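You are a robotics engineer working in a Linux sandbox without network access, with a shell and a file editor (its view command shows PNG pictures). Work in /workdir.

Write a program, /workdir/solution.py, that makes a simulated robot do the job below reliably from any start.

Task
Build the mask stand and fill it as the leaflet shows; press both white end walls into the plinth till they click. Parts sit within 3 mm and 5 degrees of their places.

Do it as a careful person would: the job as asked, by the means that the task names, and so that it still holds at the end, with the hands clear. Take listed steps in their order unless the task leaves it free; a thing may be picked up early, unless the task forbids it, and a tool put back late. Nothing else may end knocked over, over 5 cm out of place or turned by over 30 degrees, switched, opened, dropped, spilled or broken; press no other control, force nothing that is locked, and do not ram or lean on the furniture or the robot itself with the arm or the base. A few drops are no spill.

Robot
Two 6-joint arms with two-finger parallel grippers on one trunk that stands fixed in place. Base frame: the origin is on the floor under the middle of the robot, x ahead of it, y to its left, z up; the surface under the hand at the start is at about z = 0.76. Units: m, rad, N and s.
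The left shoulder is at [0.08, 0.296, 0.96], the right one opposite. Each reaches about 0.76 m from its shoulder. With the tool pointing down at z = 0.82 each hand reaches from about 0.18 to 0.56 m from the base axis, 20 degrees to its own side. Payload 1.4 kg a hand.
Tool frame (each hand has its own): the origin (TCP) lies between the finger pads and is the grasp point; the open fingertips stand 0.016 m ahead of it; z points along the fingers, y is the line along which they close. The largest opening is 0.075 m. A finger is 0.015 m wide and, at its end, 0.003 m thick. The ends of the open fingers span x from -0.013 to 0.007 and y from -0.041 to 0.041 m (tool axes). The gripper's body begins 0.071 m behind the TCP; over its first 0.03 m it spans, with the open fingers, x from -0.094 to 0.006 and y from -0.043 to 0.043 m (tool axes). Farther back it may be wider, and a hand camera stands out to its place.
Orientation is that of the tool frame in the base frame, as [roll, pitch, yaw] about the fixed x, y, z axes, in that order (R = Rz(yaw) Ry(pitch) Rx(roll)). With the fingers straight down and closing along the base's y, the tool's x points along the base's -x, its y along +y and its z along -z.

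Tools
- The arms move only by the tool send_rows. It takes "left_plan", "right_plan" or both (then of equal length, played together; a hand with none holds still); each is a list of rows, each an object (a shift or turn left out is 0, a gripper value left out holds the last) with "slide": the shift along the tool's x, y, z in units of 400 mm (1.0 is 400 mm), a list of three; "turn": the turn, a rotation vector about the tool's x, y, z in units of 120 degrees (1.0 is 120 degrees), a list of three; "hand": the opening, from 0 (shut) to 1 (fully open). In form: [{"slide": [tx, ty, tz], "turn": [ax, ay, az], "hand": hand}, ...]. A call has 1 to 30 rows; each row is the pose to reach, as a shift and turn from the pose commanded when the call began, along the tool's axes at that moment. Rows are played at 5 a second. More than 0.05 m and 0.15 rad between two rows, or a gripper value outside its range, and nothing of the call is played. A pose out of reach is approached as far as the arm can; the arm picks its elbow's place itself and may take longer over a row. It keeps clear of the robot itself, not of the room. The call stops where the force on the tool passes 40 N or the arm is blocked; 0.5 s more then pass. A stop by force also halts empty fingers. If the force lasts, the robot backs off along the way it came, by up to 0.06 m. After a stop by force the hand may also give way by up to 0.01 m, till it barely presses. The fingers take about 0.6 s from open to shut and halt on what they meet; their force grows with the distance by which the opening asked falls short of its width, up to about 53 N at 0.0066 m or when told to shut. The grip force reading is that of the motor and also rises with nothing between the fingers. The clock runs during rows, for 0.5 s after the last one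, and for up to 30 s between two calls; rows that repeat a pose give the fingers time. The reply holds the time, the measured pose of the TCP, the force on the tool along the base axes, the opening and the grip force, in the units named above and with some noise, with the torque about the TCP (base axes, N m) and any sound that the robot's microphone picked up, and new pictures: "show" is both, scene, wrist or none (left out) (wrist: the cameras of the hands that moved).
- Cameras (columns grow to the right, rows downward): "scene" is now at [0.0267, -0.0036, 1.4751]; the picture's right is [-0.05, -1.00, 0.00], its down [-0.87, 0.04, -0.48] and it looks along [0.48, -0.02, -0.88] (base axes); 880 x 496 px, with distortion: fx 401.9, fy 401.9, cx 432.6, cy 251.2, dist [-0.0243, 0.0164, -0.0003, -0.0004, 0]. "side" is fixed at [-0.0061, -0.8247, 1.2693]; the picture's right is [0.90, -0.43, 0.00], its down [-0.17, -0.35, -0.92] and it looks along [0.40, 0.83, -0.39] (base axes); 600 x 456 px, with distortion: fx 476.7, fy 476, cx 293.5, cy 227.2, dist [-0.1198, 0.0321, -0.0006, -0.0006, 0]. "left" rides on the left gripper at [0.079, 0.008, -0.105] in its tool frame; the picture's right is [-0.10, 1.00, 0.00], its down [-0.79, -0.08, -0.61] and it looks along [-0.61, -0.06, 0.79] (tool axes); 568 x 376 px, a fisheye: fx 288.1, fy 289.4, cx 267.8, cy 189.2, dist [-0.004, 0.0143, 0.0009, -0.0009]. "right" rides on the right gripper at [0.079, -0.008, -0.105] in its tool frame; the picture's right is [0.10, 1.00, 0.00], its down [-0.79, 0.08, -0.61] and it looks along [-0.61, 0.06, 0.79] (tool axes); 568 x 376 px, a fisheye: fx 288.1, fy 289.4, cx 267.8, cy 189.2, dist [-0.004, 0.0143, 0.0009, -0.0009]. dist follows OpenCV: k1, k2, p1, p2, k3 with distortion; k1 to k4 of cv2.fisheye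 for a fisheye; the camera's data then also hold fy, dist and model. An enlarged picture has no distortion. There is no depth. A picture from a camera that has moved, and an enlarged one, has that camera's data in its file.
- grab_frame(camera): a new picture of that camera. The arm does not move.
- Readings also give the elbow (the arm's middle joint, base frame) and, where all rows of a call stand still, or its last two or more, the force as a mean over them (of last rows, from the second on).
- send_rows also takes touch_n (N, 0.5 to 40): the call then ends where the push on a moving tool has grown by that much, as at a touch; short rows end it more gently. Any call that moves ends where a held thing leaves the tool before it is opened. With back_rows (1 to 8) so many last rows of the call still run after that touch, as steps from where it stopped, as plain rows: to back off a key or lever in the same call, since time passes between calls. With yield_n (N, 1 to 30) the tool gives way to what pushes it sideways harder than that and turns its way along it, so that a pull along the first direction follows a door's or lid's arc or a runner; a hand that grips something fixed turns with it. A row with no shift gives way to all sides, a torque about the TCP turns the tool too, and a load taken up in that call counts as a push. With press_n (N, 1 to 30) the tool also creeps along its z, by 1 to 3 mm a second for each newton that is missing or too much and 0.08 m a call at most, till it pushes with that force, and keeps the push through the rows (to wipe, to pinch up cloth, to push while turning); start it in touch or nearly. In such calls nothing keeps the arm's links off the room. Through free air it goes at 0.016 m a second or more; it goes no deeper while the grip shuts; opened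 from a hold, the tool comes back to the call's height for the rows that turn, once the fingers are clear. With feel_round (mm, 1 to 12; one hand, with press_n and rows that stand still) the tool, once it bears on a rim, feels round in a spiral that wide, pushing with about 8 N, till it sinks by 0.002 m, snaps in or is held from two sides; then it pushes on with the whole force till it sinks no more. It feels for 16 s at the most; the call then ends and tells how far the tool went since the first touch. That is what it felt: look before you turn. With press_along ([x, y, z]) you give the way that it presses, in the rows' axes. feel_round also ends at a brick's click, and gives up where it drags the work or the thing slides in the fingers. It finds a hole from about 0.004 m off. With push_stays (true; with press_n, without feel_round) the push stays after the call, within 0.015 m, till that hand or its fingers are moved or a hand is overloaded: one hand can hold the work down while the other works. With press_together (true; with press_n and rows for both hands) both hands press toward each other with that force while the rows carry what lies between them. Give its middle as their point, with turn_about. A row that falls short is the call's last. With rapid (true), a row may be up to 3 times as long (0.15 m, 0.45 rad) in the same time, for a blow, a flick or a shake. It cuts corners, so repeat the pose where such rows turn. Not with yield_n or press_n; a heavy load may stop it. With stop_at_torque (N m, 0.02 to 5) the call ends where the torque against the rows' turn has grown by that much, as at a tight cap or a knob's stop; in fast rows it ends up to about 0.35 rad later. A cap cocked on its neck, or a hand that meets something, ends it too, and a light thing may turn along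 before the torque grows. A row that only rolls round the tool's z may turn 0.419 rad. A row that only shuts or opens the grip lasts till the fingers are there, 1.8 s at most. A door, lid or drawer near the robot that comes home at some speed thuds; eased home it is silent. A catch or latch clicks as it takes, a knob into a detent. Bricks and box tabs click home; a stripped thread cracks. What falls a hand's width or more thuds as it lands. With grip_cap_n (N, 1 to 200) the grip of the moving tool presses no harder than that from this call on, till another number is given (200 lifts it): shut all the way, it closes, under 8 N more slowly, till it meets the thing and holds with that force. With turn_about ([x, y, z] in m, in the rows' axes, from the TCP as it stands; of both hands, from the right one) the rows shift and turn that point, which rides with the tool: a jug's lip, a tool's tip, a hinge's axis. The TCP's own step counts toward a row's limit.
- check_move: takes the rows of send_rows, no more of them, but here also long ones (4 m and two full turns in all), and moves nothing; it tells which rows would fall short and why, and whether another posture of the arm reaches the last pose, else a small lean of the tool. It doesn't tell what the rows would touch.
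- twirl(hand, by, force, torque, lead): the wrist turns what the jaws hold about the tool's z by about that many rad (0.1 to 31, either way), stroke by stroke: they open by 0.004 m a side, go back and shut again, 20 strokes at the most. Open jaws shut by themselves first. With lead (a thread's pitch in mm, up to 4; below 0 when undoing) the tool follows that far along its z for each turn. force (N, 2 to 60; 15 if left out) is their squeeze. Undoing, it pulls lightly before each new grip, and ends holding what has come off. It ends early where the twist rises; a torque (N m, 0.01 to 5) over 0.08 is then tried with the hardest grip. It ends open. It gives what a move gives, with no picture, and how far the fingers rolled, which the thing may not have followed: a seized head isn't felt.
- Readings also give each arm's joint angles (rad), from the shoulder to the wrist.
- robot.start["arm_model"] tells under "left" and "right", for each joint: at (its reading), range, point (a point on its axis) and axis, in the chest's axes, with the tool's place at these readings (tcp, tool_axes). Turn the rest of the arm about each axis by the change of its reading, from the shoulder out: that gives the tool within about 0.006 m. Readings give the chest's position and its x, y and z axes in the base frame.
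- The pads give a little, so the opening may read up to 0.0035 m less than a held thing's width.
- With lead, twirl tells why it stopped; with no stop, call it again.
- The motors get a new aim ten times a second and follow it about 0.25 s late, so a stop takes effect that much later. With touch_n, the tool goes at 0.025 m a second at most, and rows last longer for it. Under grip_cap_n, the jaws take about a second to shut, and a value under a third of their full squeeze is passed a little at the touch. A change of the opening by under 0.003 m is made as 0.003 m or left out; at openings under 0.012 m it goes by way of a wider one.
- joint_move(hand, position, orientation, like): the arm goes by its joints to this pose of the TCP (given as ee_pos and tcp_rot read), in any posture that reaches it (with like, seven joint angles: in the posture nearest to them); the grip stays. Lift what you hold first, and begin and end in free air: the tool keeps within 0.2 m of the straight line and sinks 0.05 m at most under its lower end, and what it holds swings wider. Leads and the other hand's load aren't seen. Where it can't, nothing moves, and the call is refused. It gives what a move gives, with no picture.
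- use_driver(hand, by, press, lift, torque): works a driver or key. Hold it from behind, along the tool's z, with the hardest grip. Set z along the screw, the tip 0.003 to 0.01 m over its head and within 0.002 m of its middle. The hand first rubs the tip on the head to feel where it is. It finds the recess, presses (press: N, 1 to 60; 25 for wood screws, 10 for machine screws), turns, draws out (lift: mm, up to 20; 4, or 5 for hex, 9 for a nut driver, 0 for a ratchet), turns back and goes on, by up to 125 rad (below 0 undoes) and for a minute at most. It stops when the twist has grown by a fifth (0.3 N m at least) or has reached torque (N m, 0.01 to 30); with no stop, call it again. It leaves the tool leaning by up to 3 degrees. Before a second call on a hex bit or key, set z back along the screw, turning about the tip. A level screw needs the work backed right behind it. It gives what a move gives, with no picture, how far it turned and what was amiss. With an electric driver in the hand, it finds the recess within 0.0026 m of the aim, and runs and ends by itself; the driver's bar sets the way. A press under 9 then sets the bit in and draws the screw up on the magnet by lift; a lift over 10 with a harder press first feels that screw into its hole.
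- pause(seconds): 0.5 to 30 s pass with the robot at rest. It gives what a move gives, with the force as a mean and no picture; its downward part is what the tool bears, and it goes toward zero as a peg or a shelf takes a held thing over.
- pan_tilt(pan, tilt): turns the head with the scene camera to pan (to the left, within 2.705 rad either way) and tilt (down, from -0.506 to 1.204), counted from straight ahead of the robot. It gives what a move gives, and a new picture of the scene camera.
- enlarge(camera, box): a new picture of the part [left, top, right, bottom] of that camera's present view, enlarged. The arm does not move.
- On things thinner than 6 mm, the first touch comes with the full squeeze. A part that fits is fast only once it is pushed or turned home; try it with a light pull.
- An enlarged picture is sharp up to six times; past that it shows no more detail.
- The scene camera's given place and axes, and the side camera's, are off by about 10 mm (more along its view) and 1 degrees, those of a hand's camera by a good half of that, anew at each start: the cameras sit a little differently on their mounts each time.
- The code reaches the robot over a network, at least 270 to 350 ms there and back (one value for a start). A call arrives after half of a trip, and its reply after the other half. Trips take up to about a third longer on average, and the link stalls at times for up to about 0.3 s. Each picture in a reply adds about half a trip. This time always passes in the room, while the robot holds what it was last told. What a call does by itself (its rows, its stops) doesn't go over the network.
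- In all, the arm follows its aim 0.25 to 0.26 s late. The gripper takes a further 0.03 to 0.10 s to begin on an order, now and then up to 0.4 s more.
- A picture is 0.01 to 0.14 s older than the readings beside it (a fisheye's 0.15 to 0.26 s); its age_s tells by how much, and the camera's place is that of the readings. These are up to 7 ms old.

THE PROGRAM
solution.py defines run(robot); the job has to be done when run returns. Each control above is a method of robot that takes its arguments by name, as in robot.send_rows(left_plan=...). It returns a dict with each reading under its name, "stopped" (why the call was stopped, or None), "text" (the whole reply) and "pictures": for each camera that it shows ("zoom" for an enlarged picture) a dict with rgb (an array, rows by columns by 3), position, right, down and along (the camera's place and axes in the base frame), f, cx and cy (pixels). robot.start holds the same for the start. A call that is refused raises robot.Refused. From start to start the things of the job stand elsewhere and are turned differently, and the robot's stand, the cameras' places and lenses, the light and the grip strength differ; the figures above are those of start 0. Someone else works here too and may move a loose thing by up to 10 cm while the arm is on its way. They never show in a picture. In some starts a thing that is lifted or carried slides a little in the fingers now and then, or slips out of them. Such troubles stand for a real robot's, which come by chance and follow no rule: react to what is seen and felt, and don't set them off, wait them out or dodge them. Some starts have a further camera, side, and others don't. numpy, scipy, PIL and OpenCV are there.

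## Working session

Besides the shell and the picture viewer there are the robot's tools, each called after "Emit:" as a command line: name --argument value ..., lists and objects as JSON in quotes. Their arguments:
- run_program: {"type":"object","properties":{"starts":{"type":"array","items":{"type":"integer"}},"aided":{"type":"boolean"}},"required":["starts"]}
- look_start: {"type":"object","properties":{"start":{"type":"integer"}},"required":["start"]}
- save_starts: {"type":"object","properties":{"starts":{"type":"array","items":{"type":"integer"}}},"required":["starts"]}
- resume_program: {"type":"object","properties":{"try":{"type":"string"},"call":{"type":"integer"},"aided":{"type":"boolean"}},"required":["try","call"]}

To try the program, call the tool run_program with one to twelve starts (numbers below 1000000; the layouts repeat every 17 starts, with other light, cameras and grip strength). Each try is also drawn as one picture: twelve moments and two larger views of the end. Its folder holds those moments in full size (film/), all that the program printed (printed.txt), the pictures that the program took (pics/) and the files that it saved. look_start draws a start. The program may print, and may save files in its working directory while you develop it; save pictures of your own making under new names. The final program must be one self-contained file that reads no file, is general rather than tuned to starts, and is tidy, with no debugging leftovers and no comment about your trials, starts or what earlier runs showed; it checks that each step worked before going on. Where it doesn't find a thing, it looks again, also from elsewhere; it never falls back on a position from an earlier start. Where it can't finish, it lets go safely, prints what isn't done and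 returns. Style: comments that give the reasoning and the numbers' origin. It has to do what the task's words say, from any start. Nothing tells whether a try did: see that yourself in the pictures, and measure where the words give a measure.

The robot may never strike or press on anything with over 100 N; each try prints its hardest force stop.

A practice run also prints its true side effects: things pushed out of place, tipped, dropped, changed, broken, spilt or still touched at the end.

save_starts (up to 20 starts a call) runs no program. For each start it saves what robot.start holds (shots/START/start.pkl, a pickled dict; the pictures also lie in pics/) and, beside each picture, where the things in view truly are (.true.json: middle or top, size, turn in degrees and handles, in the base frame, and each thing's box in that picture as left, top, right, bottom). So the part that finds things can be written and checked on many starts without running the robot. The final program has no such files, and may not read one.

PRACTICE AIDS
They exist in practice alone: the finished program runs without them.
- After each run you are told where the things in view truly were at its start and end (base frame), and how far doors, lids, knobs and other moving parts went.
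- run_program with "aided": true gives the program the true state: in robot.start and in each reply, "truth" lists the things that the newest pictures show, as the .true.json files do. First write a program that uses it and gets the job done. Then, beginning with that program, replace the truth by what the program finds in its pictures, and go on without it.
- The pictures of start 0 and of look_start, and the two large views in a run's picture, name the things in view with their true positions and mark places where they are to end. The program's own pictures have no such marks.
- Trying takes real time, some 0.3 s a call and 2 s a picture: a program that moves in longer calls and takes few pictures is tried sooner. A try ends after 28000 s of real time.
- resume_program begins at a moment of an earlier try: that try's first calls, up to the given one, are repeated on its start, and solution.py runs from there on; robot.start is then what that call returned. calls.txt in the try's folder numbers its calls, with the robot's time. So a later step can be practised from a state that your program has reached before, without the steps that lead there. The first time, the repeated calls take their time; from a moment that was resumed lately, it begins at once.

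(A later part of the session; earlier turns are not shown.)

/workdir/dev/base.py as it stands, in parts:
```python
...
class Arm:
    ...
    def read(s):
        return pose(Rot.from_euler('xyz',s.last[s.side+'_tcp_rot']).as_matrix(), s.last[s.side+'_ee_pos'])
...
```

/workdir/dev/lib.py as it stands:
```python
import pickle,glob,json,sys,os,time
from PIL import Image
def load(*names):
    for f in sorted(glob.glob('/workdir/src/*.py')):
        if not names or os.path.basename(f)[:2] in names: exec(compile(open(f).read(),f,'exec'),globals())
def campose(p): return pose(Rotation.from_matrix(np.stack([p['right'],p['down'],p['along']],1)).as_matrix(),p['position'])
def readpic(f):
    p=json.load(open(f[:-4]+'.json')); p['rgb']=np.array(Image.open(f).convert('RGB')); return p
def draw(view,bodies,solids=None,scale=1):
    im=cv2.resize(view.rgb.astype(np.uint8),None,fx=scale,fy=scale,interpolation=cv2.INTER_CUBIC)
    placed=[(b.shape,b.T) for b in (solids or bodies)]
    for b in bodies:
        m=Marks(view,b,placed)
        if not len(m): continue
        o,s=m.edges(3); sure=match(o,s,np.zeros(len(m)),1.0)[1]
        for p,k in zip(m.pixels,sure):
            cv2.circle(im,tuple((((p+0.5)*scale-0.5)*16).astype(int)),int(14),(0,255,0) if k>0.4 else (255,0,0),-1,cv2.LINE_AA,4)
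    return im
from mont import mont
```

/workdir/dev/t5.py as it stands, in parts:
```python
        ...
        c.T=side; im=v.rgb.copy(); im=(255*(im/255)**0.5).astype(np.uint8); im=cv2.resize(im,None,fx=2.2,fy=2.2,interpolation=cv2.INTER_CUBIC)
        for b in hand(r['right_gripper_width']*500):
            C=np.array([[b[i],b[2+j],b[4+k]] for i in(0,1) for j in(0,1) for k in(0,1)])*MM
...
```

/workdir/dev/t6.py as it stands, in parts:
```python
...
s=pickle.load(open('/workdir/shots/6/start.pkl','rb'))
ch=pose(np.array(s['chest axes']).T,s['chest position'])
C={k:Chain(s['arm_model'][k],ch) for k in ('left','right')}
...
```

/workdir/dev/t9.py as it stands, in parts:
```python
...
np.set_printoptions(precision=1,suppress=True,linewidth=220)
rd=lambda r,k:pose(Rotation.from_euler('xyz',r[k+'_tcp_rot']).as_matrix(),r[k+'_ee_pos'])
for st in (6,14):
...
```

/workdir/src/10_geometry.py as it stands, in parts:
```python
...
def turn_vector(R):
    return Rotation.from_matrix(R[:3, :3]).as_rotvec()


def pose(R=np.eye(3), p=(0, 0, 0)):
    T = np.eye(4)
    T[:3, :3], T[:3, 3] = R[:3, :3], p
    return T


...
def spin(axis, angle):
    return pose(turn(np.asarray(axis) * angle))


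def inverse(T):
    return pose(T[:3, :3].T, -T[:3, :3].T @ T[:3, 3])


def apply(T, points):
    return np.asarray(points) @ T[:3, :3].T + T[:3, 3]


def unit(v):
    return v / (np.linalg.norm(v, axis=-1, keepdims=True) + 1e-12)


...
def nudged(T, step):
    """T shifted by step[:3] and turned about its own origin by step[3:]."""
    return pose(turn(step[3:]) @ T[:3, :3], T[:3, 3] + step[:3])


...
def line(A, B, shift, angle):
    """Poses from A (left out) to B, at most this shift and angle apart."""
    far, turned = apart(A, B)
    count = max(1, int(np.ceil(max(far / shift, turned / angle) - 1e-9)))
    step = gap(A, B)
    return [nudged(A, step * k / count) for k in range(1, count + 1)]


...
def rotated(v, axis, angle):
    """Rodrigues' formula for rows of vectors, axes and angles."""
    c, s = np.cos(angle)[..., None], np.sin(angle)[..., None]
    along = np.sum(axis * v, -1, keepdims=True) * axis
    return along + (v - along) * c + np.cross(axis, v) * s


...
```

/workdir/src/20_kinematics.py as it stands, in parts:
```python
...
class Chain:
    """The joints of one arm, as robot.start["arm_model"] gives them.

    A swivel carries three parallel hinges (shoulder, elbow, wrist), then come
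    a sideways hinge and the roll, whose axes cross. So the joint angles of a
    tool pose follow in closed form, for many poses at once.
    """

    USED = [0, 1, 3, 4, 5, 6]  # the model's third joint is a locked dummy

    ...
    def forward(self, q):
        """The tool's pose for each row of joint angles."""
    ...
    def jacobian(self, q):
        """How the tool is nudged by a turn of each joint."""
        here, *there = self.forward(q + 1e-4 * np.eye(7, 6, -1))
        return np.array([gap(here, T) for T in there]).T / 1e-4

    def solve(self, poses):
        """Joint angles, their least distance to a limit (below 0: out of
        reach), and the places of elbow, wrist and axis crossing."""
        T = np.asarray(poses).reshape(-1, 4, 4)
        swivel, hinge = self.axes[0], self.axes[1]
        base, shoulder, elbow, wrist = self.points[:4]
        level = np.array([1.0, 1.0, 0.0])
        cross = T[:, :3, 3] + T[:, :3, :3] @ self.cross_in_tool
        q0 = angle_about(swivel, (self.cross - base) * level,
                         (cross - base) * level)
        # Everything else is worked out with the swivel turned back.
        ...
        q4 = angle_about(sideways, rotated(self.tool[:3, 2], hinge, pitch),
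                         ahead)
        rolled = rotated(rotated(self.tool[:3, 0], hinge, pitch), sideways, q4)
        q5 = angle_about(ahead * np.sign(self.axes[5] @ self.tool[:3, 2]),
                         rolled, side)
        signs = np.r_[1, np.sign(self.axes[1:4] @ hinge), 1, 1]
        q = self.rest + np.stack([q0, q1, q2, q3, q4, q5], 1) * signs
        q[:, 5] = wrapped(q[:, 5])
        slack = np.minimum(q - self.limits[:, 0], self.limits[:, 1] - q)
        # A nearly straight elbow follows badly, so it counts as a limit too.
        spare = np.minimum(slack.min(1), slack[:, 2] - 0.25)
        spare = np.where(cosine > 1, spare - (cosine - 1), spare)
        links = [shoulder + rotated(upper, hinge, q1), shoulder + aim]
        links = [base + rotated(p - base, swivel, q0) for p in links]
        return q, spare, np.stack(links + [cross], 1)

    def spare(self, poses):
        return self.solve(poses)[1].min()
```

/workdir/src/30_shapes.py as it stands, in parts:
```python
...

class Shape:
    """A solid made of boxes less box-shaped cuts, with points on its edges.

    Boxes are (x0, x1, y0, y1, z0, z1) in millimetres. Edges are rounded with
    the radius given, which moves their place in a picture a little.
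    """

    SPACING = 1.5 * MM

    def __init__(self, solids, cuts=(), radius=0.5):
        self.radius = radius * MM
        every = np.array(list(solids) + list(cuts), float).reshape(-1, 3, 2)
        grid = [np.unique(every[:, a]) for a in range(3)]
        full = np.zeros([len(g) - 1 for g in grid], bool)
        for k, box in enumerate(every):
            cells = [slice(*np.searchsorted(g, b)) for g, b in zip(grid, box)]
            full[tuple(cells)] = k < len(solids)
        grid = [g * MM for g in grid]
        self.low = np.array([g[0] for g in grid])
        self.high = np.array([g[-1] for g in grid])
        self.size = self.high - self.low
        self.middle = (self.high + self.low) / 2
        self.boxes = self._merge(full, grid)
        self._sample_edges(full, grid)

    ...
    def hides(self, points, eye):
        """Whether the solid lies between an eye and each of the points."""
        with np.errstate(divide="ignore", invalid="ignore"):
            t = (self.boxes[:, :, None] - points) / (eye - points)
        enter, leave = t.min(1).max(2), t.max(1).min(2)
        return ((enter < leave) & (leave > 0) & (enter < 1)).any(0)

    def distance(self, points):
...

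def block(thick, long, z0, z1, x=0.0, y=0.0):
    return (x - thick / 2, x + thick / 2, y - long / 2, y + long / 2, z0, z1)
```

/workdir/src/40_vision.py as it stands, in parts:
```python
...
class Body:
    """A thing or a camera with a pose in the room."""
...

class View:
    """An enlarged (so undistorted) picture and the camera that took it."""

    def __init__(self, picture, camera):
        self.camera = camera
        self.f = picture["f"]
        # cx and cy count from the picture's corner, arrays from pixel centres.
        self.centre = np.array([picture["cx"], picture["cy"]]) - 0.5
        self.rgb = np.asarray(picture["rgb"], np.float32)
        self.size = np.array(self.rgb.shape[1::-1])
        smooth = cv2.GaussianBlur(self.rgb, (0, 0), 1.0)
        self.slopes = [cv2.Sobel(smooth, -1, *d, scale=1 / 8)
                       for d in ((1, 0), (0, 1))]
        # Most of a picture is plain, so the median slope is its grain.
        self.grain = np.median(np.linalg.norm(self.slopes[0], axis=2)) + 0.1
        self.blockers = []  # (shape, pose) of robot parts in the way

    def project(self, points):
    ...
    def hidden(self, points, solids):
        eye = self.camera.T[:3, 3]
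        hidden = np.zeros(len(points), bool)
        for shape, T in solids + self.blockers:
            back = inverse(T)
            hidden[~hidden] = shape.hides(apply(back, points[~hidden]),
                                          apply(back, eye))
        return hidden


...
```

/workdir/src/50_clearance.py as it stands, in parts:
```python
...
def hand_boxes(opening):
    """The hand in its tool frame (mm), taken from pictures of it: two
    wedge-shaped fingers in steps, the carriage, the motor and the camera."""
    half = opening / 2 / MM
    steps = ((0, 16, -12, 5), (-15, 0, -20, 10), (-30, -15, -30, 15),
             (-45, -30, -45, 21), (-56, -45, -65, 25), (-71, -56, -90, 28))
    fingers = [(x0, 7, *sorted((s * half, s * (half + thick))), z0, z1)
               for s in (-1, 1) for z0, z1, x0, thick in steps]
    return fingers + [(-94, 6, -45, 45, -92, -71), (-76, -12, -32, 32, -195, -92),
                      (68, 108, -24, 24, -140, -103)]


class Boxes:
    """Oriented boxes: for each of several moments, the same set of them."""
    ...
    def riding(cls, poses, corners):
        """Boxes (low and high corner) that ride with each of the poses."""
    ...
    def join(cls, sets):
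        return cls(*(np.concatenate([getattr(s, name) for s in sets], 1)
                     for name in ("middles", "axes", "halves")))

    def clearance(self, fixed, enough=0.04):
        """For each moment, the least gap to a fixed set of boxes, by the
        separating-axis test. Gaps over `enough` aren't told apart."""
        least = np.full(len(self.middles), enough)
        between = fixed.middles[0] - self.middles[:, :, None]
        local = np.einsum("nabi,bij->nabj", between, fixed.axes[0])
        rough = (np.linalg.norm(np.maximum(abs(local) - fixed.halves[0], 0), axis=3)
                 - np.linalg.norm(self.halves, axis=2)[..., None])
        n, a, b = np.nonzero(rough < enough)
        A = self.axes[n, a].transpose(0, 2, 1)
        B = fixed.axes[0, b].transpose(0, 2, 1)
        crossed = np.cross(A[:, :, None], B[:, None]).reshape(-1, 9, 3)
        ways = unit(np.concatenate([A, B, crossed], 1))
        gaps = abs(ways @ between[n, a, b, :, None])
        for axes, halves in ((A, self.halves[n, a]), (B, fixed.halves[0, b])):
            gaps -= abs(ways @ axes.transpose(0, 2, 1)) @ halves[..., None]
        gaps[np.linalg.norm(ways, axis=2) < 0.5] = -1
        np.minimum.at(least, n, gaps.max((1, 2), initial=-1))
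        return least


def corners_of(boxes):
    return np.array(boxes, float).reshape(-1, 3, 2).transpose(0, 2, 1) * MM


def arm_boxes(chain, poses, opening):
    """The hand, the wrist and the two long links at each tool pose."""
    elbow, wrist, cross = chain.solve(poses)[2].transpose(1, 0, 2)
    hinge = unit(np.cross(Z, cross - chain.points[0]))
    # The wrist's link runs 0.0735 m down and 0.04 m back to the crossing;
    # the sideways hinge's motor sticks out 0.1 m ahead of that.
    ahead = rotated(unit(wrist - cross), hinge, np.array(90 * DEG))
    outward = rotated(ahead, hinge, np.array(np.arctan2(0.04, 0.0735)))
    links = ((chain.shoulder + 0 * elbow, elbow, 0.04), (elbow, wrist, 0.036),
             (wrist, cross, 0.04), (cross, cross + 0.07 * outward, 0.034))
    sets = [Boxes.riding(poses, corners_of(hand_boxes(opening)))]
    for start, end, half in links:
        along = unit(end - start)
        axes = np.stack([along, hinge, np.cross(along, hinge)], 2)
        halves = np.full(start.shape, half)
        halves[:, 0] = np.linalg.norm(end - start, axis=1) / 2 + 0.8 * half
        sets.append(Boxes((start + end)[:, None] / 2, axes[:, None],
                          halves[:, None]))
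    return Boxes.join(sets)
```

```bash
cd /workdir; python3 - <<'E'
s=open('src/50_clearance.py').read()
s=s[:s.index('def arm_boxes')].rstrip()+'\n'
s=s.replace('''        return least


def corners_of''','''        return least

    def hides(self, points, eye):
        """Whether a box lies between an eye and each of the points."""
        local = np.einsum("bpi,bij->bpj", np.vstack([eye, points])
                          - self.middles[0, :, None], self.axes[0])
        ends = np.stack([-self.halves[0], self.halves[0]], 1)
        return crossed_boxes(ends, local[:, 1:], local[:, :1])


def corners_of''')
open('src/50_clearance.py','w').write(s)
s=open('src/30_shapes.py').read()
s=s.replace('''        with np.errstate(divide="ignore", invalid="ignore"):
            t = (self.boxes[:, :, None] - points) / (eye - points)
        enter, leave = t.min(1).max(2), t.max(1).min(2)
        return ((enter < leave) & (leave > 0) & (enter < 1)).any(0)
''','''        return crossed_boxes(self.boxes, points[None], eye[None, None])
''')
s=s.replace('''class Shape:
''','''def crossed_boxes(boxes, points, eye):
    """The slab test: does the line from each point to the eye cross a box?"""
    with np.errstate(divide="ignore", invalid="ignore"):
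        t = (boxes[:, :, None] - points[:, None]) / (eye - points)[:, None]
    enter, leave = t.min(1).max(2), t.max(1).min(2)
    return ((enter < leave) & (leave > 0) & (enter < 1)).any(0)


class Shape:
''')
s=s.replace('''def block(''','''class Wire(Shape):
    """Lines (in millimetres) that show from wherever the camera is."""

    def __init__(self, lines):
        rows = [np.r_[p, unit(b - a)] for points in np.array(lines) * MM
                for a, b in zip(points, points[1:])
                for p in np.linspace(a, b, 12)[1:-1]]
        self.points, self.along = np.split(np.array(rows), 2, 1)
        self.rank = np.zeros(len(rows))

    def outline(self, eye):
        every = np.ones(len(self.points), bool)
        return self.points, 0 * self.points, every, every


def block(''')
s=s.replace('''        self.middle = (self.high + self.low) / 2
''','''        self.middle = (self.high + self.low) / 2
        self.bounds = np.array([self.low, self.high])
''')
open('src/30_shapes.py','w').write(s)
s=open('src/40_vision.py').read()
s=s.replace('''        self.blockers = []  # (shape, pose) of robot parts in the way
''','''        self.blockers = None  # Boxes of the robot's parts that are in the way
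''')
s=s.replace('''        for shape, T in solids + self.blockers:
''','''        if self.blockers:
            hidden = self.blockers.hides(points, eye)
        for shape, T in solids:
''')
s=s.replace('''class View:
''','''def camera_pose(picture):
    axes = np.stack([picture[k] for k in ("right", "down", "along")], 1)
    return pose(Rotation.from_matrix(axes).as_matrix(), picture["position"])


class View:
''')
open('src/40_vision.py','w').write(s)
s=open('src/35_parts.py').read()
s+='''# The outline of the fully open fingers, as the hand's own camera shows it.
FINGERS = Wire([[(x, side * (37.5 + y), z) for x, y, z in points]
                for side in (-1, 1) for points in (
                    ((7, 1.8, 15.2), (7, 6.4, -11.3), (6, 19, -41)),
                    ((6.1, -0.7, 16.2), (-3.8, -0.9, 15.8), (-13, -0.6, 6.8)))])
'''
open('src/35_parts.py','w').write(s)
E
cat > src/60_arm.py <<'E'


# ---------------------------------------------------------------- the arms

class Trouble(Exception):
    """A step did not work out."""


class Calibration:
    """Where the hand truly is, given its readings.

    The readings err by millimetres and degrees. The hand's camera shows the
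    true pose; a shift of the base, offsets of the joints and a shift of the
    tool are fitted to all that it has shown.
    """

    SPREAD = np.r_[np.array([12, 12, 3]) * MM, np.array([0.3, 0.3, 1]) * DEG,
                   np.array([1, 1, 1, 2, 2, 3]) * DEG,
                   np.ones(3) * 2 * MM, np.ones(3) * 1.5 * DEG]
    NOISE = np.r_[np.ones(3) * 1.5 * MM, np.ones(3) * 0.35 * DEG]

    def __init__(self, chain):
        self.chain = chain
        self.held, self.pull = np.diag(self.SPREAD ** -2), np.zeros(18)
        self.base, self.offsets, self.tool = np.eye(4), np.zeros(6), np.eye(4)

    def hands(self, q):
        return self.base @ self.chain.forward(q + self.offsets) @ self.tool

    def solve(self, hands):
        """As Chain.solve, for true poses of the hand."""
        q, _, links = self.chain.solve(inverse(self.base) @ hands
                                       @ inverse(self.tool))
        q -= self.offsets
        spare = np.minimum(self.chain.slack(q), np.where(_ < -0.2, _, np.inf))
        return q, spare, apply(self.base, links)

    def slopes(self, q):
        T = self.chain.forward(q)[0]
        base = np.eye(6)
        base[:3, 3:] = np.cross(T[:3, 3], np.eye(3))
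        return np.c_[base, self.chain.jacobian(q), np.kron(np.eye(2), T[:3, :3])]

    def learn(self, q, hand):
        A = self.slopes(q) / self.NOISE[:, None]
        known = np.linalg.solve(self.held, self.pull)
        miss = gap(self.hands(q)[0], hand) / self.NOISE
        self.held += A.T @ A
        self.pull += A.T @ (miss + A @ known)
        base, self.offsets, tool = np.linalg.solve(self.held, self.pull).reshape(3, 6)
        self.base, self.tool = nudged(np.eye(4), base), nudged(np.eye(4), tool)

    def doubt(self, q):
        """How many millimetres and degrees the estimate may be off."""
        A = self.slopes(q)
        spread = np.sqrt(np.diag(A @ np.linalg.solve(self.held, A.T))
                         + self.NOISE ** 2)
        return spread[:3].max() / MM, spread[3:].max() / DEG


class Arm:
    """One arm, moved by true poses of its hand."""

    # Friction lets each joint rest this far (rad) either side of its aim. A
    # tremor of twice that, fading out, leaves the tool within half a
    # millimetre. Shoulder and elbow swing against each other to keep it small.
    TREMOR = np.array([4.5, 12, -10.5, 13, 9, 8]) * 1e-3
    FADE = np.linspace(2, 1, 8)
    STIFFNESS = np.array([80.0, 80, 80, 10, 10, 10])  # N m per rad
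    WIDEST = 75 * MM

    def __init__(self, robot, side):
        self.robot, self.side = robot, side
        start = robot.start
        chest = pose(np.array(start["chest axes"]).T, start["chest position"])
        self.chain = Chain(start["arm_model"][side], chest)
        self.calibration = Calibration(self.chain)
        self.note(start)
        self.lens = start["pictures"][side]
        self.mount = inverse(self.read) @ camera_pose(self.lens)
        self.camera = Body(side + " camera")
        self.order = self.read      # the pose last commanded
        self.adrift = True          # ... which is only a guess at times
        self.sag = np.zeros(6)      # aim less reading of the joints, at rest
        self.leftover = np.zeros(6)  # what the calibration misses just here
        self.load = self.grip = None  # the held part, and the hand in its frame

    def note(self, reply):
        self.reply = reply
        angles = Rotation.from_euler("xyz", reply[self.side + "_tcp_rot"])
        self.read = pose(angles.as_matrix(), reply[self.side + "_ee_pos"])
        self.q = self.chain.solve(self.read)[0][0]
        self.opening = reply[self.side + "_gripper_width"]

    @property
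    def hand(self):
        return nudged(self.calibration.hands(self.q)[0], self.leftover)

    def saw_hand_at(self, hand):
        self.calibration.learn(self.q, hand)
        self.leftover = gap(self.calibration.hands(self.q)[0], hand)

    def joints(self, hands):
        return self.calibration.solve(
            np.array([nudged(T, -self.leftover) for T in hands]))[0]

    def spare(self, hands):
        return self.calibration.solve(np.asarray(hands))[1]

    def boxes(self, hands, opening):
        """The hand, the wrist and the two long links at each of its poses."""
        hands = np.reshape(hands, (-1, 4, 4))
        elbow, wrist, cross = self.calibration.solve(hands)[2].transpose(1, 0, 2)
        hinge = unit(np.cross(Z, cross - self.chain.points[0]))
        # The wrist's link runs 0.0735 m down and 0.04 m back to the crossing;
        # the sideways hinge's motor sticks out 0.1 m ahead of that.
        outward = rotated(unit(wrist - cross), hinge,
                          np.array(90 * DEG + np.arctan2(0.04, 0.0735)))
        links = ((self.chain.shoulder + 0 * elbow, elbow, 0.04),
                 (elbow, wrist, 0.036), (wrist, cross, 0.04),
                 (cross, cross + 0.07 * outward, 0.034))
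        sets = [Boxes.riding(hands, corners_of(hand_boxes(opening)))]
        for start, end, half in links:
            along = unit(end - start)
            axes = np.stack([along, hinge, np.cross(along, hinge)], 2)
            halves = np.full(start.shape, half)
            halves[:, 0] = np.linalg.norm(end - start, axis=1) / 2 + 0.8 * half
            sets.append(Boxes((start + end)[:, None] / 2, axes[:, None],
                              halves[:, None]))
        return Boxes.join(sets)

    def play(self, aims, opening=None, **options):
        """Send rows of joint aims. Returns the text of the replies."""
        low, high = self.chain.limits.T
        orders = []
        for T in self.chain.forward(np.clip(aims, low + 0.004, high - 0.004)):
            orders += line(([self.order] + orders)[-1], T, 0.048, 0.145)
        told = ""
        for first in range(0, len(orders), 30):
            rows = []
            for T in orders[first:first + 30]:
                step = inverse(self.order) @ T
                rows.append({"slide": (step[:3, 3] / 0.4).tolist(),
                             "turn": (turn_vector(step) / (120 * DEG)).tolist()})
                if opening is not None:
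                    rows[-1]["hand"] = float(np.clip(opening / self.WIDEST, 0, 1))
            self.note(self.robot.send_rows(**{self.side + "_plan": rows}, **options))
            self.order = T
            told += self.reply["text"]
            if self.load:
                self.load.T = self.hand @ inverse(self.grip)
            if self.reply["stopped"] or "out of reach" in self.reply["text"]:
                self.order, self.adrift = self.read, True
                raise Trouble(f"the {self.side} arm was stopped: "
                              f"{self.reply['stopped'] or 'out of reach'}")
        return told

    def regain(self):
        """Make the commanded pose known again, by an order in the base frame."""
        q = np.clip(self.q, *(self.chain.limits + [0.02, -0.02]).T)
        self.order = self.chain.forward(q)[0]
        angles = Rotation.from_matrix(self.order[:3, :3]).as_euler("xyz")
        self.note(self.robot.joint_move(
            hand=self.side, position=self.order[:3, 3].tolist(),
            orientation=angles.tolist(), like=np.insert(q, 2, 0).tolist()))
        self.adrift = False

    def follow(self, q, tremor=0.0, free=True, **options):
        """Go through joint angles, trembling on the way if asked, and settle
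        at the last. If that is in free air, the sag is noted."""
        sizes = np.r_[np.full(len(q), tremor), self.FADE, 0]
        sizes *= (-1) ** np.arange(len(sizes))[::-1]
        q = np.vstack([q] + [q[-1]] * (len(self.FADE) + 1))
        told = self.play(q + self.sag + np.outer(sizes, self.TREMOR), **options)
        if free:
            self.sag += 0.7 * np.clip(q[-1] - self.q, -0.02, 0.02)
        return told

    def glide(self, goal, pace=0.012, **options):
        """Move the hand along a straight line, so many metres to a row."""
        hands = line(self.hand, goal, pace, pace * 4)
        if self.spare(hands).min() < -0.01:
            raise Trouble(f"the {self.side} arm can't reach that far")
        return self.follow(self.joints(hands), **options)

    def set_opening(self, opening, **options):
        aim = self.chain.solve(self.order)[0]
        return self.play(np.repeat(aim, 3, 0), opening, **options)
E
python3 - <<'E'
s=open('/workdir/src/20_kinematics.py').read()
old=s[s.index("        slack = np.minimum(q - self.limits"):]
new='''        links = [shoulder + rotated(upper, hinge, q1), shoulder + aim]
        links = [base + rotated(p - base, swivel, q0) for p in links]
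        return q, np.stack(links + [cross], 1)

    def spare(self, q):
        """The least distance (rad) to a joint's limit; below 0 out of reach.
        A nearly straight elbow follows badly, so that counts as a limit too."""
        slack = np.minimum(q - self.limits[:, 0], self.limits[:, 1] - q)
        return np.minimum(slack.min(1), q[:, 2] - 0.4)
'''
s=s.replace(old,new).replace('''        """Joint angles, their least distance to a limit (below 0: out of
        reach), and the places of elbow, wrist and axis crossing."""''','''        """Joint angles, and the places of elbow, wrist and axis crossing."""''')
open('/workdir/src/20_kinematics.py','w').write(s)
s=open('/workdir/src/60_arm.py').read()
s=s.replace('''        q, _, links = self.chain.solve(inverse(self.base) @ hands
                                       @ inverse(self.tool))
        q -= self.offsets
        spare = np.minimum(self.chain.slack(q), np.where(_ < -0.2, _, np.inf))
        return q, spare, apply(self.base, links)
''','''        q, links = self.chain.solve(inverse(self.base) @ hands
                                    @ inverse(self.tool))
        return q - self.offsets, apply(self.base, links)
''').replace("return self.calibration.solve(np.asarray(hands))[1]","return self.chain.spare(self.calibration.solve(np.asarray(hands))[0])").replace("self.calibration.solve(hands)[2]","self.calibration.solve(hands)[1]")
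open('/workdir/src/60_arm.py','w').write(s)
E
cd dev; python3 - <<'E'
import lib; lib.load('10','20')
from lib import *
s=pickle.load(open('/workdir/shots/6/start.pkl','rb')); ch=pose(np.array(s['chest axes']).T,s['chest position'])
C=Chain(s['arm_model']['right'],ch)
print(C.solve([at(x,-.3,.8)@spin(Y,-70*DEG)@DOWN for x in (.6,.7,.74,.76,.78,.9)])[0].round(2))
print(s['pictures']['right'].keys(), s['pictures']['scene'].keys())
E
```

```text
[[ 0.    0.79  2.09 -0.96  1.57 -0.  ]
 [ 0.    1.03  1.54 -0.65  1.57 -0.  ]
 [ 0.    1.16  1.26 -0.49  1.57 -0.  ]
 [ 0.    1.24  1.09 -0.4   1.57 -0.  ]
 [ 0.    1.34  0.87 -0.29  1.57 -0.  ]
 [ 0.    1.63  0.24  0.05  1.57 -0.  ]]
dict_keys(['position', 'right', 'down', 'along', 'f', 'cx', 'cy', 'fy', 'dist', 'model', 'age_s', 'rgb']) dict_keys(['position', 'right', 'down', 'along', 'f', 'cx', 'cy', 'fy', 'dist', 'model', 'age_s', 'rgb'])
```

```bash
cd /workdir; ls -la src; sed -n 50,100p src/20_kinematics.py; grep -n "def \|^class" src/60_arm.py src/50_clearance.py src/30_shapes.py
```

```text
total 60
drwxr-xr-x 2 agent agent 4096 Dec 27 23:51 .
drwxr-xr-x 9 agent agent 4096 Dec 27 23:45 ..
-rw-r--r-- 1 agent agent 2474 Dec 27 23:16 10_geometry.py
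-rw-r--r-- 1 agent agent 4209 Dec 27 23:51 20_kinematics.py
-rw-r--r-- 1 agent agent 6140 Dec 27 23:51 30_shapes.py
-rw-r--r-- 1 agent agent 1809 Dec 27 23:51 35_parts.py
-rw-r--r-- 1 agent agent 9743 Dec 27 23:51 40_vision.py
-rw-r--r-- 1 agent agent 3209 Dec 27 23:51 50_clearance.py
-rw-r--r-- 1 agent agent 8529 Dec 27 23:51 60_arm.py
        cross = T[:, :3, 3] + T[:, :3, :3] @ self.cross_in_tool
        q0 = angle_about(swivel, (self.cross - base) * level,
                         (cross - base) * level)
        # Everything else is worked out with the swivel turned back.
        ahead = rotated(T[:, :3, 2], swivel, -q0)
        side = rotated(T[:, :3, 0], swivel, -q0)
        aim = base + rotated(cross - base, swivel, -q0)
        pitch = angle_about(hinge, np.cross(hinge, self.tool[:3, 2]),
                            np.cross(hinge, ahead))
        aim = aim - rotated(self.cross - wrist, hinge, pitch) - shoulder
        upper, fore = elbow - shoulder, wrist - elbow
        a, b = np.linalg.norm(upper), np.linalg.norm(fore)
        cosine = (np.sum(aim ** 2, 1) - a * a - b * b) / (2 * a * b)
        bend = angle_about(hinge, upper, fore)
        q2 = np.sign(bend) * np.arccos(np.clip(cosine, -1, 1)) - bend
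        q1 = angle_about(hinge, upper + rotated(fore, hinge, q2), aim)
        q3 = wrapped(pitch - q1 - q2)
        sideways = rotated(self.axes[4], hinge, pitch)
        q4 = angle_about(sideways, rotated(self.tool[:3, 2], hinge, pitch),
                         ahead)
        rolled = rotated(rotated(self.tool[:3, 0], hinge, pitch), sideways, q4)
        q5 = angle_about(ahead * np.sign(self.axes[5] @ self.tool[:3, 2]),
                         rolled, side)
        signs = np.r_[1, np.sign(self.axes[1:4] @ hinge), 1, 1]
        q = self.rest + np.stack([q0, q1, q2, q3, q4, q5], 1) * signs
        q[:, 5] = wrapped(q[:, 5])
        links = [shoulder + rotated(upper, hinge, q1), shoulder + aim]
        links = [base + rotated(p - base, swivel, q0) for p in links]
        return q, np.stack(links + [cross], 1)

    def spare(self, q):
        """The least distance (rad) to a joint's limit; below 0 out of reach.
        A nearly straight elbow follows badly, so that counts as a limit too."""
        slack = np.minimum(q - self.limits[:, 0], self.limits[:, 1] - q)
        return np.minimum(slack.min(1), q[:, 2] - 0.4)
src/60_arm.py:5:class Trouble(Exception):
src/60_arm.py:9:class Calibration:
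src/60_arm.py:22:    def __init__(self, chain):
src/60_arm.py:27:    def hands(self, q):
src/60_arm.py:30:    def solve(self, hands):
src/60_arm.py:36:    def slopes(self, q):
src/60_arm.py:42:    def learn(self, q, hand):
src/60_arm.py:51:    def doubt(self, q):
src/60_arm.py:59:class Arm:
src/60_arm.py:70:    def __init__(self, robot, side):
src/60_arm.py:86:    def note(self, reply):
src/60_arm.py:94:    def hand(self):
src/60_arm.py:97:    def saw_hand_at(self, hand):
src/60_arm.py:101:    def joints(self, hands):
src/60_arm.py:105:    def spare(self, hands):
src/60_arm.py:108:    def boxes(self, hands, opening):
src/60_arm.py:130:    def play(self, aims, opening=None, **options):
src/60_arm.py:156:    def regain(self):
src/60_arm.py:166:    def follow(self, q, tremor=0.0, free=True, **options):
src/60_arm.py:177:    def glide(self, goal, pace=0.012, **options):
src/60_arm.py:184:    def set_opening(self, opening, **options):
src/50_clearance.py:5:def hand_boxes(opening):
src/50_clearance.py:17:class Boxes:
src/50_clearance.py:20:    def __init__(self, middles, axes, halves):
src/50_clearance.py:25:    def riding(cls, poses, corners):
src/50_clearance.py:35:    def join(cls, sets):
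src/50_clearance.py:39:    def clearance(self, fixed, enough=0.04):
src/50_clearance.py:59:    def hides(self, points, eye):
src/50_clearance.py:67:def corners_of(boxes):
src/30_shapes.py:5:def crossed_boxes(boxes, points, eye):
src/30_shapes.py:13:class Shape:
src/30_shapes.py:22:    def __init__(self, solids, cuts=(), radius=0.5):
src/30_shapes.py:40:    def _merge(full, grid):
src/30_shapes.py:57:    def _sample_edges(self, full, grid):
src/30_shapes.py:91:    def outline(self, eye):
src/30_shapes.py:108:    def hides(self, points, eye):
src/30_shapes.py:112:    def distance(self, points):
src/30_shapes.py:120:class Wire(Shape):
src/30_shapes.py:123:    def __init__(self, lines):
src/30_shapes.py:130:    def outline(self, eye):
src/30_shapes.py:135:def block(thick, long, z0, z1, x=0.0, y=0.0):
```

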